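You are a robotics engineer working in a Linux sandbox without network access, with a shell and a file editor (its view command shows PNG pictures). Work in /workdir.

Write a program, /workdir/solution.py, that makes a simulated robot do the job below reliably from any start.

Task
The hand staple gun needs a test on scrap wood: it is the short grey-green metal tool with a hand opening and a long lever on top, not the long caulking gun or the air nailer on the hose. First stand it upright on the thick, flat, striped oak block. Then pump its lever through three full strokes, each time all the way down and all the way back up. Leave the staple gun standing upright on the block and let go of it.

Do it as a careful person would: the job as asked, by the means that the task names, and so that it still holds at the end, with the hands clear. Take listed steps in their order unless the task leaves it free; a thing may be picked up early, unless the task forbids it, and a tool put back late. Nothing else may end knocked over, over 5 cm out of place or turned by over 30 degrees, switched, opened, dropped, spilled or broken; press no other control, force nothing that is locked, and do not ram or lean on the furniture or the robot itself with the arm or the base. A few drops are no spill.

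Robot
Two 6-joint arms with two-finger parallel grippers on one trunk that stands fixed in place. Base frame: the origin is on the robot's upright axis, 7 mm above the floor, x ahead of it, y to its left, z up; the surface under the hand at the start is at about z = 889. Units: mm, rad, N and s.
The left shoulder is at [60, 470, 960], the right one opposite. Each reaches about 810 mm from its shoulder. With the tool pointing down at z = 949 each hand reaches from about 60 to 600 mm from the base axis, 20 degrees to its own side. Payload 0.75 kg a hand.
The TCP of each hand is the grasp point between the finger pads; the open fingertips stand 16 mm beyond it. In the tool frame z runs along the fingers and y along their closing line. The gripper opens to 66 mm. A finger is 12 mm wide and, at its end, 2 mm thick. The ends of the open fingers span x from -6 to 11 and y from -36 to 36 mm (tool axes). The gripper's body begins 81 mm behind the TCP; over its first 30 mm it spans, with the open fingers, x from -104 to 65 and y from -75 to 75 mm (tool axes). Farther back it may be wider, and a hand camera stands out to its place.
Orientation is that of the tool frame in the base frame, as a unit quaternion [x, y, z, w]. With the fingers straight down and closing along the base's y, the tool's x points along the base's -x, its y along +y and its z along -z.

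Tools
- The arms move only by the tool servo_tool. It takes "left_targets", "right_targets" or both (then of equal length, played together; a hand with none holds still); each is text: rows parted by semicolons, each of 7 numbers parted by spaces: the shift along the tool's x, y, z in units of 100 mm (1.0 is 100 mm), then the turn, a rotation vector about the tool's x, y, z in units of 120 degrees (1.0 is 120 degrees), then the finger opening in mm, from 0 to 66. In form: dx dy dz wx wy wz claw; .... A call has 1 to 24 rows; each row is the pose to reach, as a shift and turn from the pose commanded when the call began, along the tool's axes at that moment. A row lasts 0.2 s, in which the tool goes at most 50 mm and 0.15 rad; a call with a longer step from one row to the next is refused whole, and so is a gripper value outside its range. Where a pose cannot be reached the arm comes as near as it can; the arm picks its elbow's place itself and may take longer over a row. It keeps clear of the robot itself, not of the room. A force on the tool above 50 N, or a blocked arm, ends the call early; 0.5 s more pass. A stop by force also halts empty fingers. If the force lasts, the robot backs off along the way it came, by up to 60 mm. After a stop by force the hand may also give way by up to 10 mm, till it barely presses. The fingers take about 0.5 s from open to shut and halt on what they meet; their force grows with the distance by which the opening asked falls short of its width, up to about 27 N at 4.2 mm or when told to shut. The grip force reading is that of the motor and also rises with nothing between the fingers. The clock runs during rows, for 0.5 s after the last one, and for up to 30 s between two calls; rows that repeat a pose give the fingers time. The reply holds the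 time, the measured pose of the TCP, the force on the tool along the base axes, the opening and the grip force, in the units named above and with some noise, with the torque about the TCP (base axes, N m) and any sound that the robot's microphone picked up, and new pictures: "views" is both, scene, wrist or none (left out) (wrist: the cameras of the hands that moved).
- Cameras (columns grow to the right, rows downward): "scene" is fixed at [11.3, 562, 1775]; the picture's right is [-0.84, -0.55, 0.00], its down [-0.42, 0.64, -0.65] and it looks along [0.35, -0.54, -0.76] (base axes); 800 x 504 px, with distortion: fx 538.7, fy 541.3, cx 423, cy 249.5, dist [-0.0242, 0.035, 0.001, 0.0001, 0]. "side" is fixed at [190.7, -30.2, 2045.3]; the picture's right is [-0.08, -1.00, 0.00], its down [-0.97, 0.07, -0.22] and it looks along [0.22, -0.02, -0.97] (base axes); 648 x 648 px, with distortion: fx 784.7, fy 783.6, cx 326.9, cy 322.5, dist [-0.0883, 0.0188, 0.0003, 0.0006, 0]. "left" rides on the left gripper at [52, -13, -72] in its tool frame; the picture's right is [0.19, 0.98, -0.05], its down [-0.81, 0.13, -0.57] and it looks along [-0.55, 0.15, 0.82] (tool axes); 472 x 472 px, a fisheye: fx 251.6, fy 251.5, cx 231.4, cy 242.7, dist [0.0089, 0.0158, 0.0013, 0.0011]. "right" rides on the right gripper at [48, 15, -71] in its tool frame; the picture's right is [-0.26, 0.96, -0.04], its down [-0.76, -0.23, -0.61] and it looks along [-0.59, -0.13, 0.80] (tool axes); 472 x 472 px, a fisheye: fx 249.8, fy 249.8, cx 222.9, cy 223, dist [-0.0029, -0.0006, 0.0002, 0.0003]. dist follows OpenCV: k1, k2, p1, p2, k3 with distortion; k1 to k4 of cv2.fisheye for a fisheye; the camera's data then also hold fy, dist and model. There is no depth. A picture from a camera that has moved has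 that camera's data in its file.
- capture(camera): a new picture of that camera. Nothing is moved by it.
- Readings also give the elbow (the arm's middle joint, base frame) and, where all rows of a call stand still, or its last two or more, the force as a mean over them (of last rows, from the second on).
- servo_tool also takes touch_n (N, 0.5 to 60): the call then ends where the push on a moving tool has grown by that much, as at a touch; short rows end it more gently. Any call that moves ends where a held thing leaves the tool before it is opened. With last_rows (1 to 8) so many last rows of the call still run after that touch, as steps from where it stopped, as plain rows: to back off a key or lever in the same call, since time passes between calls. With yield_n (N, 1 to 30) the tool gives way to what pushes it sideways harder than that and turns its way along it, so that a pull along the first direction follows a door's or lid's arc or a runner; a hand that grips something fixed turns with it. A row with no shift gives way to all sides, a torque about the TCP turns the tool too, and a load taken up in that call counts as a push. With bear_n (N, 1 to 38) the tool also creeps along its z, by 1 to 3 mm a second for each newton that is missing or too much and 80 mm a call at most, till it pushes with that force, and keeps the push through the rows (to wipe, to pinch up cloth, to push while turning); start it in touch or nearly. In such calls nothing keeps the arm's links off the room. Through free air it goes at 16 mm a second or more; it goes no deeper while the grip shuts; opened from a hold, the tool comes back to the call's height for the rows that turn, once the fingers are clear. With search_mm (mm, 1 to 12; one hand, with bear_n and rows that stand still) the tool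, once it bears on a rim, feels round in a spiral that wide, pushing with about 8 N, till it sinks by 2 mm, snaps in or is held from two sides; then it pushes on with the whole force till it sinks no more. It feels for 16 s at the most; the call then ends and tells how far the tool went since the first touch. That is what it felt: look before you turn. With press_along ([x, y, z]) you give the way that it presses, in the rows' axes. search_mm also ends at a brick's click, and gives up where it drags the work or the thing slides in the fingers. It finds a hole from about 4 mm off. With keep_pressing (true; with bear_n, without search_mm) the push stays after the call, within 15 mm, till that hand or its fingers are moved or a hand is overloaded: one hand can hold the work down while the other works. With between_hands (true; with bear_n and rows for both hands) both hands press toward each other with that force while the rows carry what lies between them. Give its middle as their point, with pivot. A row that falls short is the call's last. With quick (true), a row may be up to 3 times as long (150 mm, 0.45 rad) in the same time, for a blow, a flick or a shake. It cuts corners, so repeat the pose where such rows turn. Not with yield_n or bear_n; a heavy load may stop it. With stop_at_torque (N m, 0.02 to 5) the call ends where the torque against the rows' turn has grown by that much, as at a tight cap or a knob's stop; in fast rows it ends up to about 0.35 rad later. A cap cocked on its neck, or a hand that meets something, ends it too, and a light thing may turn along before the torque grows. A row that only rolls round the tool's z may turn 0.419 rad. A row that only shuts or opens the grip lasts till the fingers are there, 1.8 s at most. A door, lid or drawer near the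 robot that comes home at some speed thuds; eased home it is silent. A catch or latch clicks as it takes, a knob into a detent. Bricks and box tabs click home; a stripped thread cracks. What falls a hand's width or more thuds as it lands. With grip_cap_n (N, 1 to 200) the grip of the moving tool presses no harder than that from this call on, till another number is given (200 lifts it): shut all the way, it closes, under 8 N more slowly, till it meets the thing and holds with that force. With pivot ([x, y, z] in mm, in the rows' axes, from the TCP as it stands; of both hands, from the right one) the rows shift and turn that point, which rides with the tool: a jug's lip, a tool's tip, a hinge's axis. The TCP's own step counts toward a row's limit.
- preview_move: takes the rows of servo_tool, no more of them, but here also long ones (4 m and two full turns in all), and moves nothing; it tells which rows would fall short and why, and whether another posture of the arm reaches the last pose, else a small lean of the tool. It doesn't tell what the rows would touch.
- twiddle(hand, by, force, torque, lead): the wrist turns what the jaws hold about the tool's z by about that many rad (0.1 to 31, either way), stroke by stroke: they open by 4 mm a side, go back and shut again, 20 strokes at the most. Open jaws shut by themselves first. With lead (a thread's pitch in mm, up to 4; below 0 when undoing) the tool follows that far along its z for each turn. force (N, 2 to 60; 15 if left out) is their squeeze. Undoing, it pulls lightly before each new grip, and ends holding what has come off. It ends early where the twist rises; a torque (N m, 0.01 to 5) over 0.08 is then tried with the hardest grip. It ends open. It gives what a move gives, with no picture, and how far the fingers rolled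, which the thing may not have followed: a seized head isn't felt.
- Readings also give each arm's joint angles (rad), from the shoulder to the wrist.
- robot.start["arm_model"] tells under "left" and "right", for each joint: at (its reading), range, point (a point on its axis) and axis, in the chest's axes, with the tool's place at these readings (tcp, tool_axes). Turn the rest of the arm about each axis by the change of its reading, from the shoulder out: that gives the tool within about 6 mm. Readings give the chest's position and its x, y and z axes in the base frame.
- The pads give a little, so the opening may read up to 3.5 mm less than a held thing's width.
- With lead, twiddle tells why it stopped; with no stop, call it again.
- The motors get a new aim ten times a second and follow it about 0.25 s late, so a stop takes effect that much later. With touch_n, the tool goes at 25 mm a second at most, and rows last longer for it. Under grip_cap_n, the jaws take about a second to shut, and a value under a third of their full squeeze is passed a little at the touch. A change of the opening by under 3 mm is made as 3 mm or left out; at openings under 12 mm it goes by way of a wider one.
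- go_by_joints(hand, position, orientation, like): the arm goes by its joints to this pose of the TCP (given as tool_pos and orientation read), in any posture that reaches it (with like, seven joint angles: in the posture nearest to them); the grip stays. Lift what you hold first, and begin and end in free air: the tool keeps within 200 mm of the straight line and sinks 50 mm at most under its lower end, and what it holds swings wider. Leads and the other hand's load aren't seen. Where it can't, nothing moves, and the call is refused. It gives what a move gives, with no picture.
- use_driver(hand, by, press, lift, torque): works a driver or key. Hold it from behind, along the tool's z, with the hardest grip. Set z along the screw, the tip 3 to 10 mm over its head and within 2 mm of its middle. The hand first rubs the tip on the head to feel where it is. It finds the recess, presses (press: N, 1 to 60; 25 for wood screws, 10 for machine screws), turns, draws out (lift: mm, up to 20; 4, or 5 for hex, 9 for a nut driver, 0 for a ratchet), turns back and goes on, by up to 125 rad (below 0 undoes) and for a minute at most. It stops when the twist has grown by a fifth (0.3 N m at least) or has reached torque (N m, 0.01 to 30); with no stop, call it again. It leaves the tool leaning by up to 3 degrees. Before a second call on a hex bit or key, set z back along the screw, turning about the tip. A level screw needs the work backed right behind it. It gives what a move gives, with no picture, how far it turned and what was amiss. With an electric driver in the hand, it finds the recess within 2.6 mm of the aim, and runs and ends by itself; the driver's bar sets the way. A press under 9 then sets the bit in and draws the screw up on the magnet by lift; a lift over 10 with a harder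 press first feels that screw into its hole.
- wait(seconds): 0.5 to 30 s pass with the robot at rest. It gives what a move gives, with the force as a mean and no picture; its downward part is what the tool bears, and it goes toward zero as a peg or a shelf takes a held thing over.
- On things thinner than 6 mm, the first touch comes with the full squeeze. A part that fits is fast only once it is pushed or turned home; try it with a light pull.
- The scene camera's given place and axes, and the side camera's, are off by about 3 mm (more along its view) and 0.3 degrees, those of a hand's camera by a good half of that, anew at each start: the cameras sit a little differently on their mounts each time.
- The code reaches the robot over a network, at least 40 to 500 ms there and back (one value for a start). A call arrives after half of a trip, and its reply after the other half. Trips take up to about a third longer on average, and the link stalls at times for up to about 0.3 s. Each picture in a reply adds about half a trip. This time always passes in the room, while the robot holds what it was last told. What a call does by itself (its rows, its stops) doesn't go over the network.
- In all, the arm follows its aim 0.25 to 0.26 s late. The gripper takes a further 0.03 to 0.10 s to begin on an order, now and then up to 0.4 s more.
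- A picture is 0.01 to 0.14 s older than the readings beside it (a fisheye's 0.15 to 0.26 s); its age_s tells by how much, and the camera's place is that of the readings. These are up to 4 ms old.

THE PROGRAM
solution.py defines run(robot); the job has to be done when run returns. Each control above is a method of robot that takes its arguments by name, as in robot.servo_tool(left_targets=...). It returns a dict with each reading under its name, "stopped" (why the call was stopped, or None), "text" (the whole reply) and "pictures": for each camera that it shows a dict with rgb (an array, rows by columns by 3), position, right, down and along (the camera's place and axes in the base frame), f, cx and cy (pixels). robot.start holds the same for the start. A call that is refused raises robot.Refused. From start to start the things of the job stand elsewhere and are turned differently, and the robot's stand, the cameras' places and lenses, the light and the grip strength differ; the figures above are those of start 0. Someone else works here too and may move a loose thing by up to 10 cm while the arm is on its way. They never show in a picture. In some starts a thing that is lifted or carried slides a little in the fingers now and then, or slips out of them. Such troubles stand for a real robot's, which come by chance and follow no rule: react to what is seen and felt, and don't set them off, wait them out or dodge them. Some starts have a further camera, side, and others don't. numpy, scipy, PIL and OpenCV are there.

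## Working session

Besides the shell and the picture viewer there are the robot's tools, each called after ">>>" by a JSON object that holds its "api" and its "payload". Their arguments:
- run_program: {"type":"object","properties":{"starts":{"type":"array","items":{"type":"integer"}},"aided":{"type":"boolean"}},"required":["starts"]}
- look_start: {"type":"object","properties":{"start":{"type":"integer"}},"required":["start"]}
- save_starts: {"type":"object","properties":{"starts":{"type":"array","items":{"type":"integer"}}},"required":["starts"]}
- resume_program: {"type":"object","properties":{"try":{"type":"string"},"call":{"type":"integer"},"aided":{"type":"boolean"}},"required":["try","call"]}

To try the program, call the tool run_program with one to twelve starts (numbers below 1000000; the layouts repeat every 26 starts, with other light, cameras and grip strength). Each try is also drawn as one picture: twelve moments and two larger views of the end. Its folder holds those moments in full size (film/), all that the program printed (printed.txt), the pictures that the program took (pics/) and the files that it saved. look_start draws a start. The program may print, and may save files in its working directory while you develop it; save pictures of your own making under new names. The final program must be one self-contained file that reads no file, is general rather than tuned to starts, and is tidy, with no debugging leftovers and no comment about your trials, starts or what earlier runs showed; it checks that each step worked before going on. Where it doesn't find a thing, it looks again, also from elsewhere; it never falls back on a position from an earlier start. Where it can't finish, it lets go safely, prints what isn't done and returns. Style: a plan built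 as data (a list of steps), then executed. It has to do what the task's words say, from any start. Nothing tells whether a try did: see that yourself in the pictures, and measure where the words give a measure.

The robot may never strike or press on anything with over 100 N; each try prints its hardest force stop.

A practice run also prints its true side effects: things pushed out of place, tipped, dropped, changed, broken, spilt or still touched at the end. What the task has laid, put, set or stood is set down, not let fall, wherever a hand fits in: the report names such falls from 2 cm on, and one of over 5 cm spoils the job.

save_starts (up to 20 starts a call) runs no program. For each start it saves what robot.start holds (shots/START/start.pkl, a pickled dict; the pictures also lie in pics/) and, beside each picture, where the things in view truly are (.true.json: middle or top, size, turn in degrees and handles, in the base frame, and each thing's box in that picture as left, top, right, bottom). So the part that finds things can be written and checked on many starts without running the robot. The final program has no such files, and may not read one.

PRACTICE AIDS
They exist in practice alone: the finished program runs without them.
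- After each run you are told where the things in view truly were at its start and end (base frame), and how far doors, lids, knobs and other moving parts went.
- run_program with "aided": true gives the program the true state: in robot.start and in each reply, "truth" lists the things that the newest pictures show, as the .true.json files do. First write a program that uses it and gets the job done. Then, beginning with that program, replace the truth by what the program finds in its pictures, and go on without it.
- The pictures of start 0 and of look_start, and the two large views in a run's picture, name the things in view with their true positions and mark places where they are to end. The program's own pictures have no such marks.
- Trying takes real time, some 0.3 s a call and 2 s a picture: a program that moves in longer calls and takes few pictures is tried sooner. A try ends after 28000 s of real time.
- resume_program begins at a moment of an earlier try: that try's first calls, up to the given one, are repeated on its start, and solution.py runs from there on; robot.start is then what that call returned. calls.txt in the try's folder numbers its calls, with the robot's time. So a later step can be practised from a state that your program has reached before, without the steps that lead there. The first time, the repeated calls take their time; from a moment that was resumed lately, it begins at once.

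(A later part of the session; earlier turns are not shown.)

```bash
cd /workdir && cat src/a_geom.py src/b_arm.py src/d_plan.py
```

```text
"""Stand the staple gun on the oak block and pump its lever three times.

The gun, the block and the things near them are found by fitting box models to the edges in the
pictures.  From what is seen a plan is built as a list of steps and then executed.  Every step
checks its own result; where one fails, the robot lets go, looks again and plans anew.

Lengths are in mm and angles in rad.  A pose is a 4 x 4 matrix.
"""
from contextlib import suppress
from dataclasses import dataclass, replace
from functools import cached_property, lru_cache, wraps
from itertools import product
from operator import itemgetter

import cv2
import numpy as np
from scipy.spatial import cKDTree
from scipy.spatial.transform import Rotation

DEG = np.pi / 180
UP = np.array([0.0, 0.0, 1.0])


# ---------------------------------------------------------------- poses

def turn(axis, angle):
    """Pose (or stack of poses) that turns about the axis 'x', 'y' or 'z'."""
    angle = np.asarray(angle, float)
    i, j = {"x": (1, 2), "y": (2, 0), "z": (0, 1)}[axis]
    pose = np.tile(np.eye(4), angle.shape + (1, 1))
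    pose[..., i, i] = pose[..., j, j] = np.cos(angle)
    pose[..., j, i] = np.sin(angle)
    pose[..., i, j] = -np.sin(angle)
    return pose


def shift(x=0.0, y=0.0, z=0.0):
    """Pose (or stack of poses) that only shifts."""
    offset = np.stack(np.broadcast_arrays(x, y, z), -1)
    pose = np.tile(np.eye(4), offset.shape[:-1] + (1, 1))
    pose[..., :3, 3] = offset
    return pose


def nudged(pose, step):
    """The pose shifted by step[:3] and turned in place by the rotation vector step[3:]."""
    new = pose.copy()
    new[:3, 3] += step[:3]
    new[:3, :3] = cv2.Rodrigues(np.array(step[3:6], float))[0] @ pose[:3, :3]
    return new


def step_between(first, second):
    """The step with which `nudged` makes the second pose of the first."""
    rotation = Rotation.from_matrix(second[:3, :3] @ first[:3, :3].T).as_rotvec()
    return np.r_[second[:3, 3] - first[:3, 3], rotation]


def apart(first, second):
    """How far poses are apart, with a turn counting as the way of a point 90 mm off its axis."""
    return np.sqrt((((first - second) * [64, 64, 64, 1]) ** 2).sum((-1, -2)))


def inverse(pose):
    return np.linalg.inv(pose)


def place(pose, points):
    """Points given in the pose's own frame, in the frame around it."""
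    points = np.asarray(points, float)
    if pose.ndim == 2:
        return points @ pose[:3, :3].T + pose[:3, 3]
    return points @ np.swapaxes(pose[..., :3, :3], -1, -2) + pose[..., None, :3, 3]


def length(vectors):
    return np.linalg.norm(vectors, axis=-1)


def unit(vectors):
    return vectors / (length(vectors)[..., None] + 1e-9)


def wrapped(angle):
    return (angle + np.pi) % (2 * np.pi) - np.pi


def yaw_of(pose):
    return np.arctan2(pose[..., 1, 0], pose[..., 0, 0])


def tilt_of(pose):
    return np.arccos(np.clip(pose[..., 2, 2], -1, 1))


def standing(x, y, z, yaw):
    return shift(x, y, z) @ turn("z", yaw)


# ---------------------------------------------------------------- shapes

def box(x, y, z, rounding=0.5, frame=np.eye(4)):
    """A box between the given bounds as (pose of its middle, half sizes, edge rounding)."""
    bounds = np.array([x, y, z], float)
    return frame @ shift(*bounds.mean(1)), np.ptp(bounds, axis=1) / 2, rounding


class Shape:
    """A solid made of rounded boxes, with sample points along their edges."""

    def __init__(self, boxes, spacing):
        self.boxes = [(inverse(pose), half) for pose, half, _ in boxes]
        rows = []
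        for number, (pose, half, rounding) in enumerate(boxes):
            axes, inner = pose[:3, :3].T, half - rounding
            for i, one, other in product(range(3), (-1, 1), (-1, 1)):
                j, k = (i + 1) % 3, (i + 2) % 3
                count = max(1, round(2 * inner[i] / spacing))
                middle = pose[:3, 3] + one * inner[j] * axes[j] + other * inner[k] * axes[k]
                for along in ((np.arange(count) + 0.5) / count * 2 - 1) * inner[i]:
                    rows.append([*(middle + along * axes[i]), *axes[i], *(one * axes[j]),
                                 *(other * axes[k]), rounding, number])
        rows = np.array(rows)
        self.points, self.tangents, self.face_a, self.face_b = np.split(rows[:, :12], 4, axis=1)
        self.rounding, self.owner = rows[:, 12:13], rows[:, 13]
        self.middle = (self.points.min(0) + self.points.max(0)) / 2

    def distance(self, points):
        """Distance of the points from the solid, below zero inside it."""
        nearest = np.inf
        for to_box, half in self.boxes:
            excess = np.abs(place(to_box, points)) - half
            nearest = np.minimum(nearest, length(np.maximum(excess, 0)) + np.minimum(excess.max(-1), 0))
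        return nearest

    def crossed(self, points, rays, owner=-1):
        """Whether the solid lies ahead of each point on its ray, and whether behind it."""
        ahead, behind = np.zeros((2, len(points)), bool)
        for number, (to_box, half) in enumerate(self.boxes):
            start, way = place(to_box, points), rays @ to_box[:3, :3].T + 1e-9
            first, second = (-half - start) / way, (half - start) / way
            enter, leave = np.minimum(first, second).max(1), np.maximum(first, second).min(1)
            hit = (enter < leave) & (owner != number)
            ahead |= hit & (leave > 0)
            behind |= hit & (enter < 0)
        return ahead, behind

    def edges(self, eye):
        """Edges seen from the eye: points, tangents, outward normals, and which are outline."""
        sight = unit(eye - self.points)
        facing_a, facing_b = (self.face_a * sight).sum(1) > 0, (self.face_b * sight).sum(1) > 0
        rim, corner = facing_a != facing_b, unit(self.face_a + self.face_b)
        across = unit(np.cross(self.tangents, sight))
        across *= np.sign((across * corner).sum(1, keepdims=True))
        normals = np.where(rim[:, None], across, corner)
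        points = self.points + self.rounding * normals
        hidden, backed = self.crossed(points + 1.2 * normals, sight, self.owner)
        seen = (facing_a | facing_b) & ~hidden & (np.abs((self.tangents * sight).sum(1)) < 0.93)
        return points[seen], self.tangents[seen], across[seen], (rim & ~backed)[seen]


# The gun's frame: origin under the middle of its base, x toward its head, z up.  All shapes have
# their usual size here; the size that they have in this room is fitted.
LEVER_TRAVEL = 24 * DEG
BLOCK_HALF = np.array([130.0, 100.0])
BLOCK_HEIGHT = 38.0


def lever_frame(pressed):
    """Frame at the lever's hinge; the lever lies along its -x."""
    return shift(46.8, 0, 109.5) @ turn("y", 18 * DEG - pressed)


@lru_cache(maxsize=None)
def gun_shape(pressed=0.0):
    return Shape([box((-87.5, 87.5), (-15, 15), (0, 25), 1),
                  box((39.5, 87.5), (-15, 15), (21, 115), 3),
                  box((-87.5, -69), (-15, 15), (21, 72), 1),
                  box((-87.5, 36), (-15, 15), (67, 89), 4.5),
                  box((-146, -9), (-12.5, 12.5), (-5, 5), 3, lever_frame(pressed))], 6)


BLOCK = Shape([box((-130, 130), (-100, 100), (0, BLOCK_HEIGHT), 1.5)], 9)
BOARD = Shape([box((-160, 160), (-10, 10), (12, 114))], 9)
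CRADLE = Shape([box((-140, 140), (-60, 60), (0, 12))]
               + [box((x - 15, x + 15), (y - 15, y + 15), (10, 61))
                  for x, y in product((-115, 115), (-26, 26))], 9)
STAND = Shape([box((-260, 190), (-620, 620), (785, 860))], 20)


# ---------------------------------------------------------------- the arms' build

SIDES = ("left", "right")
OPEN = 66.0
RESERVE = 12.0                          # by which the wrist stays short of the arm's full stretch


def frustum(first, second, count=(3, 3, 5)):
    """Points that fill the solid between two rectangles, each (x0, x1, y0, y1, z)."""
    return np.array([(x, y, z) for x0, x1, y0, y1, z in np.linspace(first, second, count[2])
                     for x, y in product(np.linspace(x0, x1, count[0]), np.linspace(y0, y1, count[1]))])


def finger_parts(opening):
    inner = opening / 2
    tip, knee = (-4, 9, inner, inner + 3, 16), (-16, 20, inner + 3, inner + 42, -40)
    root = (-20, 24, inner + 4, inner + 42, -81)
    return [part * [1, sign, 1] for sign in (-1, 1)
            for part in (frustum(tip, knee, (3, 2, 7)), frustum(knee, root, (4, 2, 4)))]


def corner_angle(first, second, opposite):
    """The angle between two sides of a triangle."""
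    return np.arccos(np.clip((first ** 2 + second ** 2 - opposite ** 2) / (2 * first * second), -1, 1))


class Arm:
    """Kinematics and outline of one arm.  All its six angles count right-handed."""

    def __init__(self, start, side):
        model = start["arm_model"][side]
        points = np.array(model["point"]) + start["chest position"]
        self.side = side
        self.shoulder = points[1]
        upper = points[3] - points[1]
        self.upper, self.fore = length(upper), length(points[5] - points[3])
        self.tool = length(np.array(model["tcp"]) - model["point"][5])
        outward = np.cross(model["axis"][1], UP)
        self.crook = np.arctan2(upper @ outward, upper[2]) - model["at"][1]
        self.limits = np.delete(np.array(model["range"]), 2, 0)
        self.signs = np.where([1, 0, 0, 1, 0, 1], np.sign(model["axis"][0][2]), 1)
        camera = inverse(self.pose(start)) @ camera_pose(start["pictures"][side])
        self.body = [place(camera, frustum((-10, 10, -10, 10, 0), (-10, 10, -10, 10, -20), (3, 3, 3))),
                     frustum((-25, 25, -75, 75, -81), (-25, 25, -75, 75, -105), (4, 11, 2)),
                     frustum((-30, 30, -35, 35, -105), (-30, 30, -35, 35, -220)),
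                     frustum((-104, -58, -23, 23, -81), (-104, -25, -23, 23, -135), (8, 3, 5))]
        self.hull = np.vstack(finger_parts(OPEN) + self.body)

    def pose(self, reply):
        pose = shift(*reply[self.side + "_tool_pos"])
        pose[:3, :3] = Rotation.from_quat(reply[self.side + "_orientation"]).as_matrix()
        return pose

    def angles(self, reply):
        return np.delete(reply[self.side + "_joint angles"], 2) * self.signs

    def frames(self, angles):
        """Poses of the upper arm, the forearm and the tool."""
        waist, lift, elbow, roll, bend, twist = np.moveaxis(angles, -1, 0)
        upper = shift(*self.shoulder) @ turn("z", waist) @ turn("y", lift + self.crook)
        fore = upper @ shift(z=self.upper) @ turn("y", elbow - self.crook)
        wrist = fore @ shift(z=self.fore) @ turn("z", roll) @ turn("y", bend) @ turn("z", twist)
        return upper, fore, wrist @ shift(z=self.tool)

    def to_wrist(self, poses):
        return poses[..., :3, 3] - self.tool * poses[..., :3, 2] - self.shoulder

    def solve(self, poses):
        """Joint angles for tool poses."""
        wrist = self.to_wrist(poses)
        a, b, span = self.upper, self.fore, length(wrist)
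        waist, slope = np.arctan2(wrist[..., 1], wrist[..., 0]), np.arccos(wrist[..., 2] / span)
        lift = slope - corner_angle(a, span, b) - self.crook
        fore = slope + corner_angle(b, span, a)
        rest = turn("y", -fore) @ turn("z", -waist) @ poses
        return np.stack([waist, lift, fore - lift, np.arctan2(rest[..., 1, 2], rest[..., 0, 2]), tilt_of(rest),
                         np.arctan2(rest[..., 2, 1], -rest[..., 2, 0])], -1)

    def within_reach(self, poses, reserve=RESERVE):
        """Tool poses leaned about the TCP just as far as the arm's length asks for, and that lean."""
        outward, along = poses[..., :3, 3] - self.shoulder, poses[..., :3, 2]
        allowed = corner_angle(length(outward), self.tool, self.upper + self.fore - reserve)
        lean = np.maximum(np.arccos(np.clip((unit(outward) * along).sum(-1), -1, 1)) - allowed, 0)
        turns = Rotation.from_rotvec((unit(np.cross(along, outward)) * lean[..., None]).reshape(-1, 3))
        leaned = poses.copy()
        leaned[..., :3, :3] = turns.as_matrix().reshape(*lean.shape, 3, 3) @ poses[..., :3, :3]
        return leaned, lean

    def strain(self, poses):
        """The lean that tool poses need; infinite near a joint's limit or a straight wrist."""
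        leaned, lean = self.within_reach(poses)
        angles = self.solve(leaned)
        to_limit = np.minimum(angles - self.limits[:, 0], self.limits[:, 1] - angles).min(-1)
        return np.where((to_limit > 0.12) & (angles[..., 4] > 0.28), lean, np.inf)

    def with_shoulder_at(self, poses, lift):
        """Tool poses shifted outward or inward until the shoulder has that angle."""
        wrist = self.to_wrist(poses)
        level, rise = wrist * [1, 1, 0], wrist[..., 2] - self.upper * np.cos(lift + self.crook)
        reach = self.upper * np.sin(lift + self.crook) + np.sqrt(np.maximum(self.fore ** 2 - rise ** 2, 0))
        return shift(*(unit(level) * reach[..., None] - level).T) @ poses

    def leverage(self, poses):
        """The elbow's distance from the line from shoulder to TCP.

        Where it is short, the joints' friction reads as a large force and may stop the arm."""
        span = np.minimum(length(self.to_wrist(poses)), self.upper + self.fore - RESERVE)
        reach, along = poses[..., :3, 3] - self.shoulder, poses[..., :3, 2]
        dip = np.arcsin(unit(reach - self.tool * along)[..., 2]) - np.arcsin(unit(reach)[..., 2])
        return self.upper * np.sin(corner_angle(self.upper, span, self.fore) + dip)

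    def link_parts(self, angles):
        upper, fore, _ = self.frames(angles)
        return [place(frame, frustum((-28, 28, -32, 32, 0), (-28, 28, -32, 32, size), (2, 2, 9)))
                for frame, size in ((upper, self.upper), (fore, self.fore))]

    def visible_parts(self, reply, camera):
        """Convex pieces of the arm that may hide things from the named camera."""
        pose, fingers = self.pose(reply), finger_parts(reply[self.side + "_opening"])
        if camera == self.side:
            return [place(pose, part) for part in fingers]
        return [place(pose, part) for part in fingers + self.body] + self.link_parts(self.angles(reply))


# ---------------------------------------------------------------- planning

FOOTPRINT = np.array([(x, y, 0.0) for x, y in product(np.linspace(-87.5, 87.5, 9), (-15, 15))])
GUN_HULL = gun_shape().points[::7]
GUN_TOP = 160.0
PRESS_RADIUS = 122.0                    # from the lever's hinge to where it is pressed
CARRY_HEIGHT = 16.0                     # above the block


class Setback(Exception):
    """Something did not turn out as planned."""


def lacking(value, wanted, scale):
    """A cost that grows as the value falls short of what is wanted."""
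    return (np.maximum(wanted - value, 0) / scale) ** 2


@dataclass
class Room:
    """What has been seen.  Its methods judge poses, or stacks of poses, of the gun."""
    gun: Thing
    block: Thing
    clutter: list
    brink: np.ndarray

    @property
    def size(self):
        return self.gun.size

    @property
    def bench_top(self):
< truncated lines 347-379 >
...ng_brink(poses)
        return np.maximum(along.max(-1) - known.max(), known.min() - along.min(-1)) * (self.block_gap(poses) > 0)

    def ground(self, pose):
        return self.block_top if self.middle_margin(pose) > 0 else self.bench_top

    def stance(self):
        """The gun's pose if it stood straight on what is under it."""
        pose = self.gun.pose
        return standing(*pose[:2, 3], self.ground(pose), yaw_of(pose))

    def gun_is_placed(self):
        pose = self.gun.pose
        return self.block_margin(pose) > 3 and abs(pose[2, 3] - self.block_top) < 8 and tilt_of(pose) < 6 * DEG

    @cached_property
    def clutter_field(self):
        corner = np.r_[self.clutter[0].middle[:2] - 330, self.bench_top]
        cells = corner + 6 * np.moveaxis(np.indices((111, 111, 34)), 0, -1)
        return corner, np.min([thing.distance(cells) for thing in self.clutter], 0)

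    def clearance(self, poses, points):
        """Distance from the clutter of a body that is given by its points."""
        if not self.clutter:
            return np.full(poses.shape[:-2], np.inf)
        corner, field = self.clutter_field
        cells = np.clip(np.rint((place(poses, points) - corner) / 6).astype(int), 0, np.array(field.shape) - 1)
        return field[tuple(np.moveaxis(cells, -1, 0))].min(-1)


@dataclass(frozen=True, eq=False)
class Grasp:
    hand: Arm
    pose: np.ndarray                    # of the tool, in the gun's frame
    balanced: bool                      # near the centre of gravity, so that the gun can be lifted
    cost: float

    def tools(self, gun_poses):
        return self.hand.within_reach(gun_poses @ self.pose)[0]

    def taken_at(self, gun_pose):
        """The grasp with the lean that the arm's length asks for there."""
        return replace(self, pose=inverse(gun_pose) @ self.tools(gun_pose))

    def effort(self, gun_poses, most_lean):
        """Cost of holding the gun in these poses."""
        tools = shift(z=8) @ gun_poses @ self.pose
        lean = self.hand.strain(tools) / most_lean
        return np.where(lean < 1, 3 * lean + 6 * lean ** 2, np.inf) + lacking(self.hand.leverage(tools), 180, 20)


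def grasps_for(hand, size):
    """Ways to hold the gun across its width, by the lever or by the head."""
    gun, body = Thing(gun_shape(), "steel", np.eye(4), size), np.vstack(hand.body)
    spots = [*place(lever_frame(0), [(-radius, 0, 0) for radius in (130, 58, 41, 24)]), (68, 0, 102)]
    for spot, pitch, roll in product(np.array(spots), np.arange(-72, 73, 8) * DEG, (0, np.pi)):
        pose = shift(*spot * size) @ turn("y", np.pi - pitch) @ turn("z", roll) @ shift(z=6)
        gap, off_centre = gun.distance(place(pose, body)).min(), abs(spot[0] - 8)
        balanced = off_centre < 20
        if gap > 9 and (balanced or pitch * spot[0] <= 0):
            cost = lacking(gap, 25, 12) + (pitch / (50 * DEG)) ** 2 + min(off_centre / 12, 2.5)
            yield Grasp(hand, pose, balanced, cost)


def press_point(gun_poses, size, pressed):
    """Where the fingertips bear on the lever when it is pressed that far."""
    return place(gun_poses, size * place(lever_frame(pressed), [[-PRESS_RADIUS, 0, 5]]))[..., 0, :]


def fingertip(poses):
    """The spot of the shut fingers' end that bears on a level surface, as an offset from the TCP."""
    x, z = poses[..., :3, 0], poses[..., :3, 2]
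    return 16 * z + (2.5 - 6 * np.clip(4 * x[..., 2:], -1, 1)) * x


def with_tip_at(poses, points):
    poses = poses.copy()
    poses[..., :3, 3] = points - fingertip(poses)
    return poses


@dataclass(frozen=True, eq=False)
class Press:
    """A way to press the lever with the shut fingertips."""
    hand: Arm
    pitch: float
    roll: float

    def pose(self, gun_poses, size, pressed=0.0):
        way = press_point(gun_poses, size, 0.0) - self.hand.shoulder
        tool = turn("z", np.arctan2(way[..., 1], way[..., 0])) @ turn("y", np.pi - self.pitch) @ turn("z", self.roll)
        return with_tip_at(tool, press_point(gun_poses, size, pressed))

    def cost(self, gun_poses, room):
        top, bottom = self.pose(gun_poses, room.size), self.pose(gun_poses, room.size, LEVER_TRAVEL)
        lean = self.hand.strain(np.array([shift(z=20) @ top, bottom, shift(z=-90) @ bottom])).max(0)
        way = top[..., :3, 3] - self.hand.shoulder
        crosswise = np.sin(np.arctan2(way[..., 1], way[..., 0]) - yaw_of(gun_poses))
        cost = np.where(lean > 0, np.inf, (self.pitch / (50 * DEG)) ** 2 + 0.2 * abs(self.roll) + 1.5 * crosswise ** 2
                        + lacking(self.hand.leverage(bottom), 260, 50))
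        fine, body = np.isfinite(cost), np.vstack(self.hand.body)[::2]
        gap = np.inf
        for tool, pressed in ((top, 0.0), (bottom, LEVER_TRAVEL)):
            own = place(inverse(gun_poses[fine]) @ tool[fine], body) / room.size
            gap = np.minimum(gap, gun_shape(pressed).distance(own).min(-1))
        cost[fine] += lacking(np.minimum(gap, room.clearance(bottom[fine], body)), 28, 6)
        return cost


def presses_for(hands):
    return [Press(*option) for option in product(hands, np.arange(0, 73, 12) * DEG, (0, np.pi / 2, -np.pi / 2))]


def best_press(room, hands):
    presses = presses_for(hands)
    costs = [press.cost(room.gun.pose[None], room)[0] for press in presses]
    return presses[np.argmin(costs)] if min(costs) < 15 else None


def ends_of(start, goal):
    """Two standing poses as rows of x, y, z and yaw."""
    ends = np.array([np.r_[pose[:3, 3], yaw_of(pose)] for pose in (start, goal)])
    ends[:, 3] = np.unwrap(ends[:, 3])
    return ends


def path_through(corners):
    """Standing poses at short intervals through corners, which are rows of x, y, z and yaw."""
    legs = [np.linspace(first, last, int(length((last - first) * [1, 1, 1, 90]) / 12) + 2)[1:]
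            for first, last in zip(corners, corners[1:])]
    return standing(*np.vstack([corners[0], *legs]).T)


def route_cost(room, grasp, tools):
    """Cost of moving the held gun along these poses of the tool."""
    hand, poses = grasp.hand, tools @ inverse(grasp.pose)
    if hand.strain(tools).max() > 2 * DEG or np.abs(np.diff(hand.solve(tools), axis=0)).max() > 0.7:
        return np.inf

    def nearness(distances, wanted, scale):
        return lacking(distances, np.minimum(distances[0] + 4 * np.arange(len(poses)), wanted), scale)

    low = poses[:, 2, 3] < room.block_top + CARRY_HEIGHT / 2
    worries = (nearness(room.clearance(poses, GUN_HULL * room.size), 35, 7),
               nearness(room.clearance(tools, hand.hull), 30, 7),
               nearness(room.off_block_edge(poses), 16, 4) * low,
               nearness(room.brink_margin(poses), 60, 12),
               lacking(-room.straying(poses), -15, 20),
               (tilt_of(poses) / (7 * DEG)) ** 2)
    return 0.03 * len(poses) + sum(worry.max() + 0.05 * worry.sum() for worry in worries)


def slide_route(room, grasp, start, goal):
    """The cheapest way found to slide the gun from one standing pose to another: cost and tool poses."""
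    def judged(corners):
        tools = grasp.tools(path_through(corners))
        return route_cost(room, grasp, tools), tools, corners

    first, last = ends_of(start, goal)
    long_way = last - [0, 0, 0, 2 * np.pi * np.sign(last[3] - first[3])]
    best = min((judged(np.linspace(first, end, 4)) for end in (last, long_way)), key=itemgetter(0))
    chance = np.random.default_rng(0)
    for spread in np.geomspace(50, 10, 100):
        if not 0.03 * len(best[1]) + 0.2 < best[0] < np.inf:
            break
        detour = np.pad(chance.normal(size=(2, 4)) * spread * [1, 1, 0, 1 / 120], ((1, 1), (0, 0)))
        best = min(best, judged(best[2] + detour), key=itemgetter(0))
    return best[:2]


def lift_route(room, grasp, start, goal):
    """The way up, across and down from one standing pose to another: cost and tool poses.

    So far out, the shoulder is too weak to raise the gun.  It may only yield; the elbow lifts."""
    corners = ends_of(start, goal)[[0, 0, 1, 1]]
    corners[1:3, 2] = room.block_top + CARRY_HEIGHT
    tools = grasp.tools(path_through(corners))
    shoulder = grasp.hand.solve(tools)[:, 1]
    shoulder = np.minimum(np.maximum.accumulate(shoulder), max(shoulder[0], shoulder[-1]))
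    tools = grasp.hand.with_shoulder_at(tools, shoulder)
    return route_cost(room, grasp, tools), tools


def resting_places(room):
    """The gun's present pose and others in which it may stand, on block or bench; their costs."""
    yaws = np.arange(0, 360, 12) * DEG
    x, y, yaw = np.meshgrid(np.arange(-90, 91, 15), np.arange(-60, 61, 15), yaws)
    on_block = (room.block.pose @ standing(x, y, BLOCK_HEIGHT * room.size, yaw)).reshape(-1, 4, 4)
    ends = np.array([room.gun.middle, room.block.middle])
    low, high = ends.min(0), ends.max(0)
    x, y, yaw = np.meshgrid(np.arange(low[0] - 160, high[0] + 40, 20), np.arange(low[1] - 50, high[1] + 50, 20), yaws)
    on_bench = standing(x, y, room.bench_top, yaw).reshape(-1, 4, 4)
    poses = np.concatenate([on_block[room.off_block_edge(on_block) > 15], on_bench[room.block_gap(on_bench) > 20]])
    gap, brink, stray = room.clearance(poses, GUN_HULL * room.size), room.brink_margin(poses), room.straying(poses)
    costs = (lacking(room.off_block_edge(poses), 40, 15) + lacking(gap, 50, 15) + lacking(brink, 85, 20)
             + lacking(-stray, -15, 20))
    keep = (gap > 15) & (brink > 42) & (stray < 50)
    return np.concatenate([room.gun.pose[None], poses[keep]]), np.r_[np.inf, costs[keep]]


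class Planner:
    """Finds the moves that bring the gun onto the block, to where its lever can be pressed.

    A move is a grasp and the stops that the gun makes in it.  Often no one grasp reaches both
    the gun and the block.  Places are given by their numbers; the gun now stands at number 0."""

    def __init__(self, room, hands):
        self.room = room
        self.places, self.rest = resting_places(room)
        self.on_block = on_block = self.places[:, 2, 3] > room.bench_top + 20
        self.grasps = [grasp for hand in hands for grasp in grasps_for(hand, room.size)]
        self.take = np.array([5 + grasp.cost + 2 * grasp.effort(self.places, 32 * DEG) for grasp in self.grasps])
        self.put = np.array([grasp.effort(self.places, 7 * DEG) for grasp in self.grasps]) + self.rest
        self.lift = np.array([[self.best_lift(grasp)[0] if grasp.balanced else np.inf] for grasp in self.grasps])
        margin = np.r_[0, room.block_margin(self.places[1:])]
        self.final = np.where(margin > 9, lacking(margin, 40, 15), np.inf)
        self.final[margin > 9] += np.min([press.cost(self.places[margin > 9], room) for press in presses_for(hands)], 0)
        self.to_go = self.final
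        for _ in range(4):
            to_block, to_bench = (np.min(self.put + self.to_go, 1, where=where, initial=np.inf, keepdims=True)
                                  for where in (on_block, ~on_block))
            onward = np.where(on_block, to_block, np.minimum(to_bench, to_block + self.lift))
            self.to_go = np.minimum(self.final, (self.take + onward).min(0))

    def moves(self):
        moves, here = [], 0
        while self.final[here] > self.to_go[here] or not moves:
            grasp, stops = self.next_move(here)
            if grasp is None or len(moves) > 4:
                raise Setback("no way was found to bring the staple gun onto the block")
            moves.append((grasp, self.places[stops]))
            here = stops[-1]
        return moves

    def next_move(self, here):
        """Try out the most promising moves from here; return the best one."""
        places, on_block = self.places, self.on_block
        climb = np.where(on_block == on_block[here], 0, np.where(on_block, self.lift, np.inf))
        costs = self.take[:, here, None] + self.put + self.to_go + climb + 0.002 * apart(places, places[here])
        costs[:, here] = np.inf
        for number in np.flatnonzero(np.isfinite(self.take[:, here])):
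            costs[number] += crowding(self.room, self.grasps[number], places[here])
        best = np.inf, None, None
        for tries in range(60):
            number, there = best_cell(-costs)
            if costs[number, there] + 0.5 + 0.15 * tries >= best[0]:
                break
            grasp = self.grasps[number].taken_at(places[here])
            extra, stops = self.way(grasp, here, there)
            best = min(best, (costs[number, there] - climb[number, there] + extra, grasp, stops), key=itemgetter(0))
            alike = apart(places, places[there]) < 60
            costs[:, alike] += 0.3
            costs[number, alike] = np.inf
        return best[1:]

    def way(self, grasp, here, there):
        """Cost and stops of the way between two places: slides, and one lift if it leads onto the block."""
        cost, stops = 0, [here, there]
        if self.on_block[there] != self.on_block[here]:
            cost, take_off, landing = self.best_lift(grasp, stops)
            stops = [here, take_off, landing, there]
        for first, last in np.reshape(stops, (-1, 2)):
            if first != last and np.isfinite(cost):
                cost += slide_route(self.room, grasp, self.places[first], self.places[last])[0]
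        return cost, stops

    def best_lift(self, grasp, ends=()):
        """Cost, take-off and landing of the best lift onto the block, on the way between the ends."""
        places = self.places
        pause = 0.5 + self.rest / 2 + grasp.effort(places, 7 * DEG) / 2
        for end in ends:
            pause += 0.003 * apart(places, places[end]) * (self.on_block == self.on_block[end])
            pause[end] = 0
        order = np.argsort(pause * np.random.default_rng(0).random(len(places)) ** 2)[:np.isfinite(pause).sum()]
        below, above = order[~self.on_block[order]][:200], order[self.on_block[order]][:200]
        best = np.inf, 0, 0
        if len(below) and len(above):
            before, after = (grasp.hand.solve(grasp.tools(places[numbers]))[:, 1] for numbers in (below, above))
            pauses = np.where(after > before[:, None] + 0.7 * DEG, pause[below, None] + pause[above], np.inf)
            costs = pauses + 0.006 * apart(places[below, None], places[above])
            for _ in range(8):
                i, j = best_cell(-costs)
                if costs[i, j] + 0.8 >= best[0]:
                    break
                cost = costs[i, j] + lift_route(self.room, grasp, places[below[i]], places[above[j]])[0]
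                best = min(best, (cost, below[i], above[j]))
                costs[apart(places[below], places[below[i]]) < 35] = np.inf
        return best


def crowding(room, grasp, gun_pose):
    """Cost of how near the open hand comes to the gun and to the clutter in this grasp."""
    tool = grasp.tools(gun_pose)
    to_gun = replace(room.gun, pose=gun_pose).distance(place(tool, np.vstack(grasp.hand.body))).min()
    return lacking(to_gun, 14, 4) + lacking(room.clearance(tool, grasp.hand.hull), 25, 7)
```

```bash
cd /workdir && cat src/c_vision.py
```

```text
# ---------------------------------------------------------------- seeing

# A picture's tone has three channels: log brightness, red against green, and green against blue.
# A tint says in which direction of these a thing differs from the bench.
TINTS = {"steel": np.array([-0.25, -1.0, 0.0], np.float32), "wood": np.array([0.0, 0.6, 0.7], np.float32)}


def camera_pose(picture):
    pose = shift(*picture["position"])
    pose[:3, :3] = np.transpose([picture["right"], picture["down"], picture["along"]])
    return pose


def blur(image, sigma):
    return cv2.GaussianBlur(image, (0, 0), sigma)


def gradients(image):
    return cv2.Sobel(image, cv2.CV_32F, 1, 0) / 8, cv2.Sobel(image, cv2.CV_32F, 0, 1) / 8


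def sample(image, pixels):
    """The image's values at a two-dimensional array of pixels, zero outside it."""
    pixels = np.clip(pixels, -50, 3000).astype(np.float32)
    return cv2.remap(image, pixels[..., 0], pixels[..., 1], cv2.INTER_LINEAR)


@dataclass
class Thing:
    shape: Shape
    tint: str
    pose: np.ndarray
    size: float
    loose: bool = False                 # not known to rest on a surface
    stretch: tuple = (1.0, 1.0, 1.0)

    def to_room(self, points):
        return place(self.pose, np.asarray(points) * self.size * self.stretch)

    def to_own(self, points):
        return place(inverse(self.pose), points) / self.size / self.stretch

    def distance(self, points):
        return self.shape.distance(self.to_own(points)) * self.size

    @property
    def middle(self):
        return self.to_room(self.shape.middle)

    def moved(self, step, pivot=None):
        """The thing shifted, and turned about the pivot or else its middle."""
        about = shift(*(self.middle if pivot is None else pivot))
        return replace(self, pose=nudged(about, np.asarray(step, float)) @ inverse(about) @ self.pose)

    def zoomed(self, eye, factor):
        """The larger and farther thing that looks the same from the eye."""
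        step = np.r_[(self.pose[:3, 3] - eye) * (factor - 1), 0, 0, 0]
        return replace(self, pose=nudged(self.pose, step), size=self.size * factor)


class View:
    """One picture, prepared for matching.  `pose` is the camera's `given` pose as corrected."""

    def __init__(self, name, picture, robot_parts):
        self.name, self.picture, self.on_hand = name, picture, name in SIDES
        self.given = self.pose = self.expected = camera_pose(picture)
        self.doubt = np.repeat([6.0, 3 * DEG] if self.on_hand else [3.5, 0.3 * DEG], 3)
        red, green, blue = np.moveaxis(np.log(blur(picture["rgb"].astype(np.float32), 0.6) + 14), 2, 0)
        self.tone = np.dstack([(red + green + blue) / 3, 3 * blur(red - green, 0.7), 1.5 * blur(green - blue, 0.7)])
        clear = np.ones(red.shape, np.uint8)
        for part in robot_parts:
            pixels = self.project(part[unit(part - self.eye) @ self.pose[:3, 2] > 0.2])
            if len(pixels) > 2:
                cv2.fillConvexPoly(clear, cv2.convexHull(pixels.round().astype(np.int32)), 0)
        if self.on_hand:
            rows, columns = np.indices(red.shape)
            clear[np.hypot(columns - picture["cx"], rows - picture["cy"]) > 0.56 * len(red)] = 0
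        self.clear = cv2.erode(clear, np.ones((5, 5), np.uint8), borderValue=0).astype(np.float32)
        self.maps = {}

    @property
    def eye(self):
        return self.pose[:3, 3]

    def project(self, points):
        lens, k = self.picture, self.picture["dist"]
        x, y, z = np.moveaxis((points - self.eye) @ self.pose[:3, :3], -1, 0)
        radius = np.hypot(x, y) + 1e-9
        if lens["model"] == "fisheye":
            angle = np.arctan2(radius, z)
            a2 = np.minimum(angle ** 2, 2)
            gain = angle * (1 + a2 * (k[0] + a2 * (k[1] + a2 * (k[2] + a2 * k[3])))) / radius
            u, v = x * gain, y * gain
        else:
            z = np.maximum(z, 0.2 * radius)
            x, y, r2 = x / z, y / z, np.minimum((radius / z) ** 2, 1.2)
            gain = 1 + r2 * (k[0] + r2 * (k[1] + r2 * k[4]))
            u = x * gain + 2 * k[2] * x * y + k[3] * (r2 + 2 * x * x)
            v = y * gain + k[2] * (r2 + 2 * y * y) + 2 * k[3] * x * y
        return np.stack([lens["f"] * u + lens["cx"], lens["fy"] * v + lens["cy"]], -1)

    def edge_map(self, tint):
        """At half size: the direction of edges (as doubled angles) and of the rise in the tint."""
        if tint not in self.maps:
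            dx, dy = gradients(blur(self.tone, 0.8))
            energy = (dx * dx + dy * dy).sum(2) + 0.04 ** 2
            tx, ty = dx @ TINTS[tint], dy @ TINTS[tint]
            steepness = np.sqrt(tx * tx + ty * ty + 0.05 ** 2)
            layers = np.dstack([(dx * dx - dy * dy).sum(2) / energy, 2 * (dx * dy).sum(2) / energy,
                                tx / steepness, ty / steepness]) * self.clear[..., None]
            self.maps[tint] = np.ascontiguousarray(blur(layers, 1.3)[::2, ::2])
        return self.maps[tint]

    def outline(self, thing, others=()):
        """The thing's visible edges: points, pixels, normals in the picture, weights, is-outline.

        A normal is a pixel long, or from close by as long as a millimetre looks."""
        points, tangents, normals, outer = thing.shape.edges(thing.to_own(self.eye))
        points, along, out = thing.to_room([points, points + tangents, points + normals])
        pixels, along, out = self.project(np.array([points, along, out]))
        across = unit((along - pixels)[:, ::-1] * [1, -1])
        across *= np.sign(((out - pixels) * across).sum(1, keepdims=True))
        across *= np.maximum(self.picture["f"] / length(points - self.eye), 1)[:, None]
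        weights = np.minimum(length(along - pixels), 1.0) * np.where(outer, 1.0, 0.35)
        for other in others:
            own = other.to_own(points)
            weights[other.shape.crossed(own, unit(other.to_own(self.eye) - own))[0]] = 0
        keep = (weights > 0) & (unit(points - self.eye) @ self.pose[:3, 2] > 0.15)
        return points[keep], pixels[keep], across[keep], weights[keep], outer[keep]

    def match(self, thing, offsets, others=()):
        """How well the thing's edges match the picture when shifted by each of the pixel offsets."""
        _, pixels, across, weights, outer = self.outline(thing, others)
        if len(pixels) < 8:
            return np.zeros(offsets.shape[:2])
        cells, (nx, ny) = (pixels / 2).round().astype(int), unit(across).T
        corner = cells.min(0)
        template = np.zeros((*(np.ptp(cells, axis=0)[::-1] + 1), 4), np.float32)
        np.add.at(template, tuple((cells - corner).T[::-1]),
                  weights[:, None] * np.c_[nx * nx - ny * ny, 2 * nx * ny, -nx * outer, -ny * outer])
        offsets = np.clip(offsets / 2, -150, 150)
        low = np.floor(offsets.min((0, 1)))
        size = (np.ceil(offsets.max((0, 1))) - low).astype(int) + template.shape[1::-1] + 1
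        window = cv2.warpAffine(self.edge_map(thing.tint), np.c_[np.eye(2), -corner - low], tuple(size),
                                flags=cv2.INTER_NEAREST)
        scores = sum(cv2.matchTemplate(a, b, cv2.TM_CCORR) for a, b in zip(cv2.split(window), cv2.split(template)))
        return sample(scores, offsets - low) / (weights.sum() + 10)

    def nearest_edges(self, pixels, across, reach):
        """For each pixel the offset along its normal to the likeliest edge, and how clear that is."""
        steps = np.arange(-np.ceil(2 * reach) - 2, np.ceil(2 * reach) + 3)
        line = pixels[:, None] + steps[None, :, None] * across[:, None]
        tangent = (across[:, ::-1] * [1, -1])[:, None]
        before, on, after = (sample(self.tone, line + k * tangent) for k in (-1.5, 0, 1.5))
        profile = (before + on + after) / 3
        slope = length(profile[:, 2:] - profile[:, :-2]) / 2
        askew = length(after - before)[:, 2:-2] / 3
        left, peak, right = slope[:, :-2], slope[:, 1:-1], slope[:, 2:]
        clarity = peak ** 2 / (peak ** 2 + 3 * askew ** 2 + 0.03 ** 2) * ((peak > left) & (peak >= right))
        clarity *= sample(self.clear, line[:, 2:-2])
        where = steps[2:-2] + np.clip(0.5 * (right - left) / (np.abs(2 * peak - left - right) + 1e-6), -0.5, 0.5)
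        best = np.arange(len(pixels)), np.argmax(clarity * np.exp(-0.5 * (where / reach) ** 2), 1)
        return where[best], clarity[best]

    def evidence(self, thing, others=()):
        """Weight of the thing's outline that is found in the picture, and weight that is in view."""
        _, pixels, across, weights, outer = self.outline(thing, others)
        if not outer.any():
            return np.zeros(2)
        pixels, weights = pixels[outer], weights[outer] * sample(self.clear, pixels[None, outer])[0]
        offsets, clarity = self.nearest_edges(pixels, across[outer], 1.5)
        return np.array([weights @ (np.minimum(1.4 * clarity, 1) * np.exp(-0.5 * (offsets / 1.3) ** 2)),
                         weights.sum()])


def support(views, thing, others=()):
    """Share of the thing's outline, as far as it is in view, that the pictures confirm."""
    found, in_view = sum(view.evidence(thing, others) for view in views)
    return found / (in_view + 3)


def without(things, thing):
    return [other for other in things if other is not thing]


def adjust(views, things, fixed=(), reaches=(4, 3, 2, 1.5, 1.5), level=0.0, cameras=True):
    """Fit things and camera poses to the edges by least squares; return the fitted things.

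    `fixed` things only serve to set the cameras.  With `level`, the common height and size of
    the things are fitted too, the height within about that much."""
    things = list(things)
    doubts = [[level, level / 600]]
    for thing in things:
        doubts.append([30, 30, 30, 0.15, 0.15, 0.3] if thing.loose else [30, 30, 0, 0, 0, 0.3])
        doubts.append([0.004 if level else 0] * 3)
    doubts = np.concatenate(doubts + [view.doubt * cameras for view in views]) + 1e-6
    first_view, change = 2 + 9 * len(things), np.zeros(len(doubts))
    change[first_view:] = cameras * np.ravel([step_between(view.expected, view.pose) for view in views])
    for reach in reaches:
        normal, pull = np.diag(doubts ** -2), -change / doubts ** 2
        everything = [*things, *fixed]
        for (v, view), (t, thing) in product(enumerate(views), enumerate(everything)):
            points, pixels, across, weights, _ = view.outline(thing, without(everything, thing))
            if len(points) < 8:
                continue
            offsets, clarity = view.nearest_edges(pixels, across, reach)
            weights = weights * clarity * np.maximum(1 - (offsets / (1.8 * reach)) ** 2, 0) ** 2 / (0.5 * reach) ** 2
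            slope = (((view.project(points + np.eye(3)[:, None]) - pixels) * across).sum(2) / length(across) ** 2).T
            rows = np.zeros((len(points), len(doubts)))
            rows[:, first_view + 6 * v:first_view + 6 * v + 6] = -np.c_[slope, np.cross(points - view.eye, slope)]
            if t < len(things):
                growth = (slope @ thing.pose[:3, :3]) * place(inverse(thing.pose), points)
                rows[:, 0], rows[:, 1] = slope[:, 2], growth.sum(1)
                rows[:, 2 + 9 * t:11 + 9 * t] = np.c_[slope, np.cross(points - thing.middle, slope), growth]
            normal += rows.T @ (rows * weights[:, None])
            pull += rows.T @ (weights * offsets)
        step = np.linalg.solve(normal, pull)
        change += step
        for t, thing in enumerate(things):
            own = step[2 + 9 * t:11 + 9 * t]
            things[t] = replace(thing.moved(own[:6] + [0, 0, step[0], 0, 0, 0]), size=thing.size * (1 + step[1]),
                                stretch=thing.stretch * (1 + own[6:]))
        for view, own in zip(views, step[first_view:].reshape(-1, 6)):
            view.pose = nudged(view.pose, own)
    return things


def square(radius, spacing):
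    """A square grid of two-dimensional offsets."""
    steps = np.arange(-np.ceil(radius / spacing), np.ceil(radius / spacing) + 1) * spacing
    return np.stack(np.meshgrid(steps, steps, indexing="ij"), -1)


def best_cell(scores):
    return np.unravel_index(np.argmax(scores), scores.shape)


def best_step(views, things, others, pivot, doubt):
    """The step about the pivot, within the doubt, that lays the things best on the edges; its match."""
    chance, probes = np.random.default_rng(0), []
    for view, thing in product(views, things):
        parts = view.outline(thing, without([*things, *others], thing))
        near = sample(view.clear, parts[1][:, None] + square(20, 20).reshape(-1, 2)).any(1) if len(parts[1]) else []
        chosen = chance.permutation(np.flatnonzero(near))[:110]
        if len(chosen) >= 8:
            points, pixels, across, weights, outer = (part[chosen] for part in parts)
            motions = np.array([step[:3] + np.cross(step[3:], points - pivot) for step in np.diag(doubt)])
            slopes = (view.project(points + motions) - view.project(points - motions)) / 2
            nx, ny = unit(across).T
            wanted = np.c_[nx * nx - ny * ny, 2 * nx * ny, -nx * outer, -ny * outer] * weights[:, None]
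            probes.append((view.edge_map(thing.tint), pixels, slopes.reshape(6, -1), wanted / (weights.sum() + 10)))
    trials = np.vstack([np.zeros(6), chance.normal(size=(9000, 6))])
    for spread in (0.3, 0.18, 0.1, 0.05, 0.0):
        scores = -0.008 * length(trials) ** 2
        for edge_map, pixels, slopes, wanted in probes:
            edges = sample(edge_map, (pixels + (trials @ slopes).reshape(len(trials), -1, 2)) / 2)
            scores += edges.reshape(len(trials), -1) @ wanted.astype(np.float32).ravel()
        elite = trials[np.argsort(-scores)[:60]]
        trials = np.vstack([elite, np.repeat(elite, 30, 0) + spread * chance.normal(size=(1800, 6))])
    return trials[0] * doubt, scores.max()


def aim(view, things, others=()):
    """Set the camera, within its doubt, so that known things match best; return the match."""
    view.pose = view.expected
    step, score = best_step([view], things, others, view.eye, view.doubt)
    view.pose = nudged(view.pose, -step)
    return score


def likely_spots(views, thing, count):
    """Places on the bench, at the height of the thing's middle, where its tint stands out."""
    grid = square(700, 10)[38:106] + [600, 0]
    points = np.dstack([grid, np.full(grid.shape[:2], thing.middle[2])])
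    width = np.ptp(thing.shape.points, axis=0)[:2].min() / 60 + 1.3
    scores = 0
    for view in views:
        pixels = view.project(points)
        clear, tint = sample(view.clear, pixels), sample(blur(view.tone @ TINTS[thing.tint], 2), pixels)
        if clear.any():
            tint = np.clip(tint - np.median(tint[clear > 0]), -0.15, 0.6) * clear
            around = blur(tint, 3 * width) / (blur(clear, 3 * width) + 0.01)
            scores = scores + blur(tint - around * clear, width)
    scores = scores + np.zeros(grid.shape[:2], np.float32)
    peaks = scores == cv2.dilate(scores, np.ones((9, 9)))
    return grid[peaks][np.argsort(-scores[peaks])[:count]]


def scan(views, thing, spots, radius, turns, others=(), count=4):
    """The best few distinct (match, thing) for the thing turned and moved to near the spots."""
    grid = np.pad(square(radius, 3), ((0, 0), (0, 0), (0, 1)))
    found = []
    for spot, angle in product(spots, turns):
        trial = thing.moved([*(spot - thing.middle[:2]), 0, 0, 0, angle])
        scores = sum(view.match(trial, view.project(trial.middle + grid) - view.project(trial.middle), others)
                     for view in views)
        found.append((scores.max(), trial.moved([*grid[best_cell(scores)], 0, 0, 0])))
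    distinct = []
    for score, trial in sorted(found, key=lambda pair: -pair[0]):
        if len(distinct) < count and all(apart(trial.pose, kept.pose) > 28 for _, kept in distinct):
            distinct.append((score, trial))
    return distinct


def find(views, thing, spots, radius, turns, others=(), **freedom):
    """The thing, fitted where it matches the views best near the spots, and its match."""
    fitted = [adjust(views, [trial], others, cameras=False, **freedom)[0]
              for _, trial in scan(views, thing, spots, radius, turns, others)]
    scores = [np.mean([view.match(trial, square(1, 1), others).max() for view in views])
              + support(views, trial, others) for trial in fitted]
    return fitted[np.argmax(scores)], max(scores)


HALF_TURN, FULL_TURN = np.arange(0, 180, 5) * DEG, np.arange(0, 360, 7.5) * DEG


def find_work(lead, views):
    """Find block and gun in the lead view, then their distance and size with the other views."""
    lead.pose = lead.expected
    found = []
    for height in range(680, 1130, 55):
        block = Thing(BLOCK, "wood", shift(z=height), 1.0)
        found.append(find([lead], block, likely_spots([lead], block, 6), 60, HALF_TURN, level=20))
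    block, _ = max(found, key=itemgetter(1))
    block = block.zoomed(lead.eye, 1 / block.size)
    gun = Thing(gun_shape(), "steel", shift(z=block.pose[2, 3]), 1.0)
    gun, _ = find([lead], gun, likely_spots([lead], gun, 6), 55, FULL_TURN, [block])
    options = [[gun.zoomed(lead.eye, size), block.zoomed(lead.eye, size)] for size in np.arange(0.88, 1.13, 0.02)]
    things = max(options, key=lambda option: sum(aim(view, option) for view in without(views, lead)))
    for view in without(views, lead):
        aim(view, things)
    gun, block = adjust(views, things, reaches=(5, 4, 3, 2, 2, 1.5), level=40)
    gun, _ = find(views, gun, [gun.middle[:2], *likely_spots(views, gun, 2)], 45, FULL_TURN, [block])
    return adjust(views, [gun, block], reaches=(3, 2, 1.5, 1.5), level=20)


def around(thing):
    """Spots to which the thing may have been moved."""
    return thing.middle[:2] + square(80, 80).reshape(-1, 2)


def set_cameras(views, things, others=()):
    for view in views:
        view.pose = view.expected
        if view.on_hand and things:
            aim(view, things, others)


def find_work_again(views, gun, block):
    """Find block and gun when their size and the bench's height are known."""
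    set_cameras(views, [])
    block, _ = find(views, block, around(block), 45, HALF_TURN)
    set_cameras(views, [block])
    block, = adjust(views, [block])
    found = []
    for height in block.pose[2, 3] + np.array([0, BLOCK_HEIGHT * block.size]):
        trial = replace(gun, shape=gun_shape(), pose=shift(z=height), loose=False)
        found.append(find(views, trial, [*around(gun), *likely_spots(views, trial, 4)], 45, FULL_TURN, [block]))
    gun, _ = max(found, key=itemgetter(1))
    set_cameras(views, [gun, block])
    return adjust(views, [gun, block])


def find_brink(views, gun, block):
    """Frame on the bench's front edge, its x pointing onto the bench."""
    height, near = block.pose[2, 3], block.middle[0]
    depths, lengths = np.arange(-330.0, 0), np.arange(-250.0, 600, 5)
    grid = np.stack(np.broadcast_arrays(depths[:, None], lengths, 0.0), -1)
    edge_maps = []
    for view in views:
        pixels = view.project(STAND.points[unit(STAND.points - view.eye) @ view.pose[:3, 2] > 0.2]) / 2
        edge_maps.append(view.edge_map("wood").copy())
        if len(pixels) > 2 and not view.on_hand:
            cv2.fillConvexPoly(edge_maps[-1], cv2.convexHull(pixels.astype(np.int32)), 0)
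    best = -np.inf, None
    for angle in np.arange(-20, 20.1, 0.25) * DEG:
        frame, scores = standing(near, block.middle[1], height, angle), 0
        points = place(frame, grid)
        for view, edge_map in zip(views, edge_maps):
            pixels = view.project(points)
            nx, ny = np.moveaxis(unit(np.gradient(pixels, axis=1))[..., ::-1] * [1, -1], -1, 0)
            edges = sample(edge_map, pixels / 2)
            along = (edges[..., 0] * (nx * nx - ny * ny) + edges[..., 1] * 2 * nx * ny).mean(1)
            scores = scores + np.sqrt(np.maximum(along, 0) + 0.01)
        scores = scores - 0.5 * np.array([scores[min(k + 18, 300):k + 80].max() for k in range(len(scores))])
        scores[depths > place(inverse(frame), gun.middle)[0]] = -9
        if scores.max() > best[0]:
            best = scores.max(), frame @ shift(depths[np.argmax(scores)])
    return best[1]


def find_clutter(views, gun, block, brink):
    """The board and the cradle that it stands on, as far as the pictures confirm them."""
    known = [gun, block]
    grid = gun.middle + np.pad(square(330, 110).reshape(-1, 2), ((0, 0), (0, 1)))
    spots = [spot[:2] for spot in grid if place(inverse(brink), spot)[0] > 150
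             and length(spot[:2] - block.middle[:2]) > 150 and 100 < length(spot - gun.middle) < 400]
    for shape in (BOARD, CRADLE):
        thing = Thing(shape, "wood", shift(z=block.pose[2, 3]), block.size)
        thing, _ = find(views, thing, spots, 57, HALF_TURN, known)
        if support(views, thing, known) > 0.3:
            known.append(thing)
            spots = thing.middle[:2] + square(80, 80).reshape(-1, 2)
    return known[2:]


def lever_angle(views, gun):
    """How far the pictures show the lever to be pressed."""
    angles = np.arange(-4, 29, 2) * DEG
    return angles[np.argmax([support(views, replace(gun, shape=gun_shape(angle))) for angle in angles])]
```

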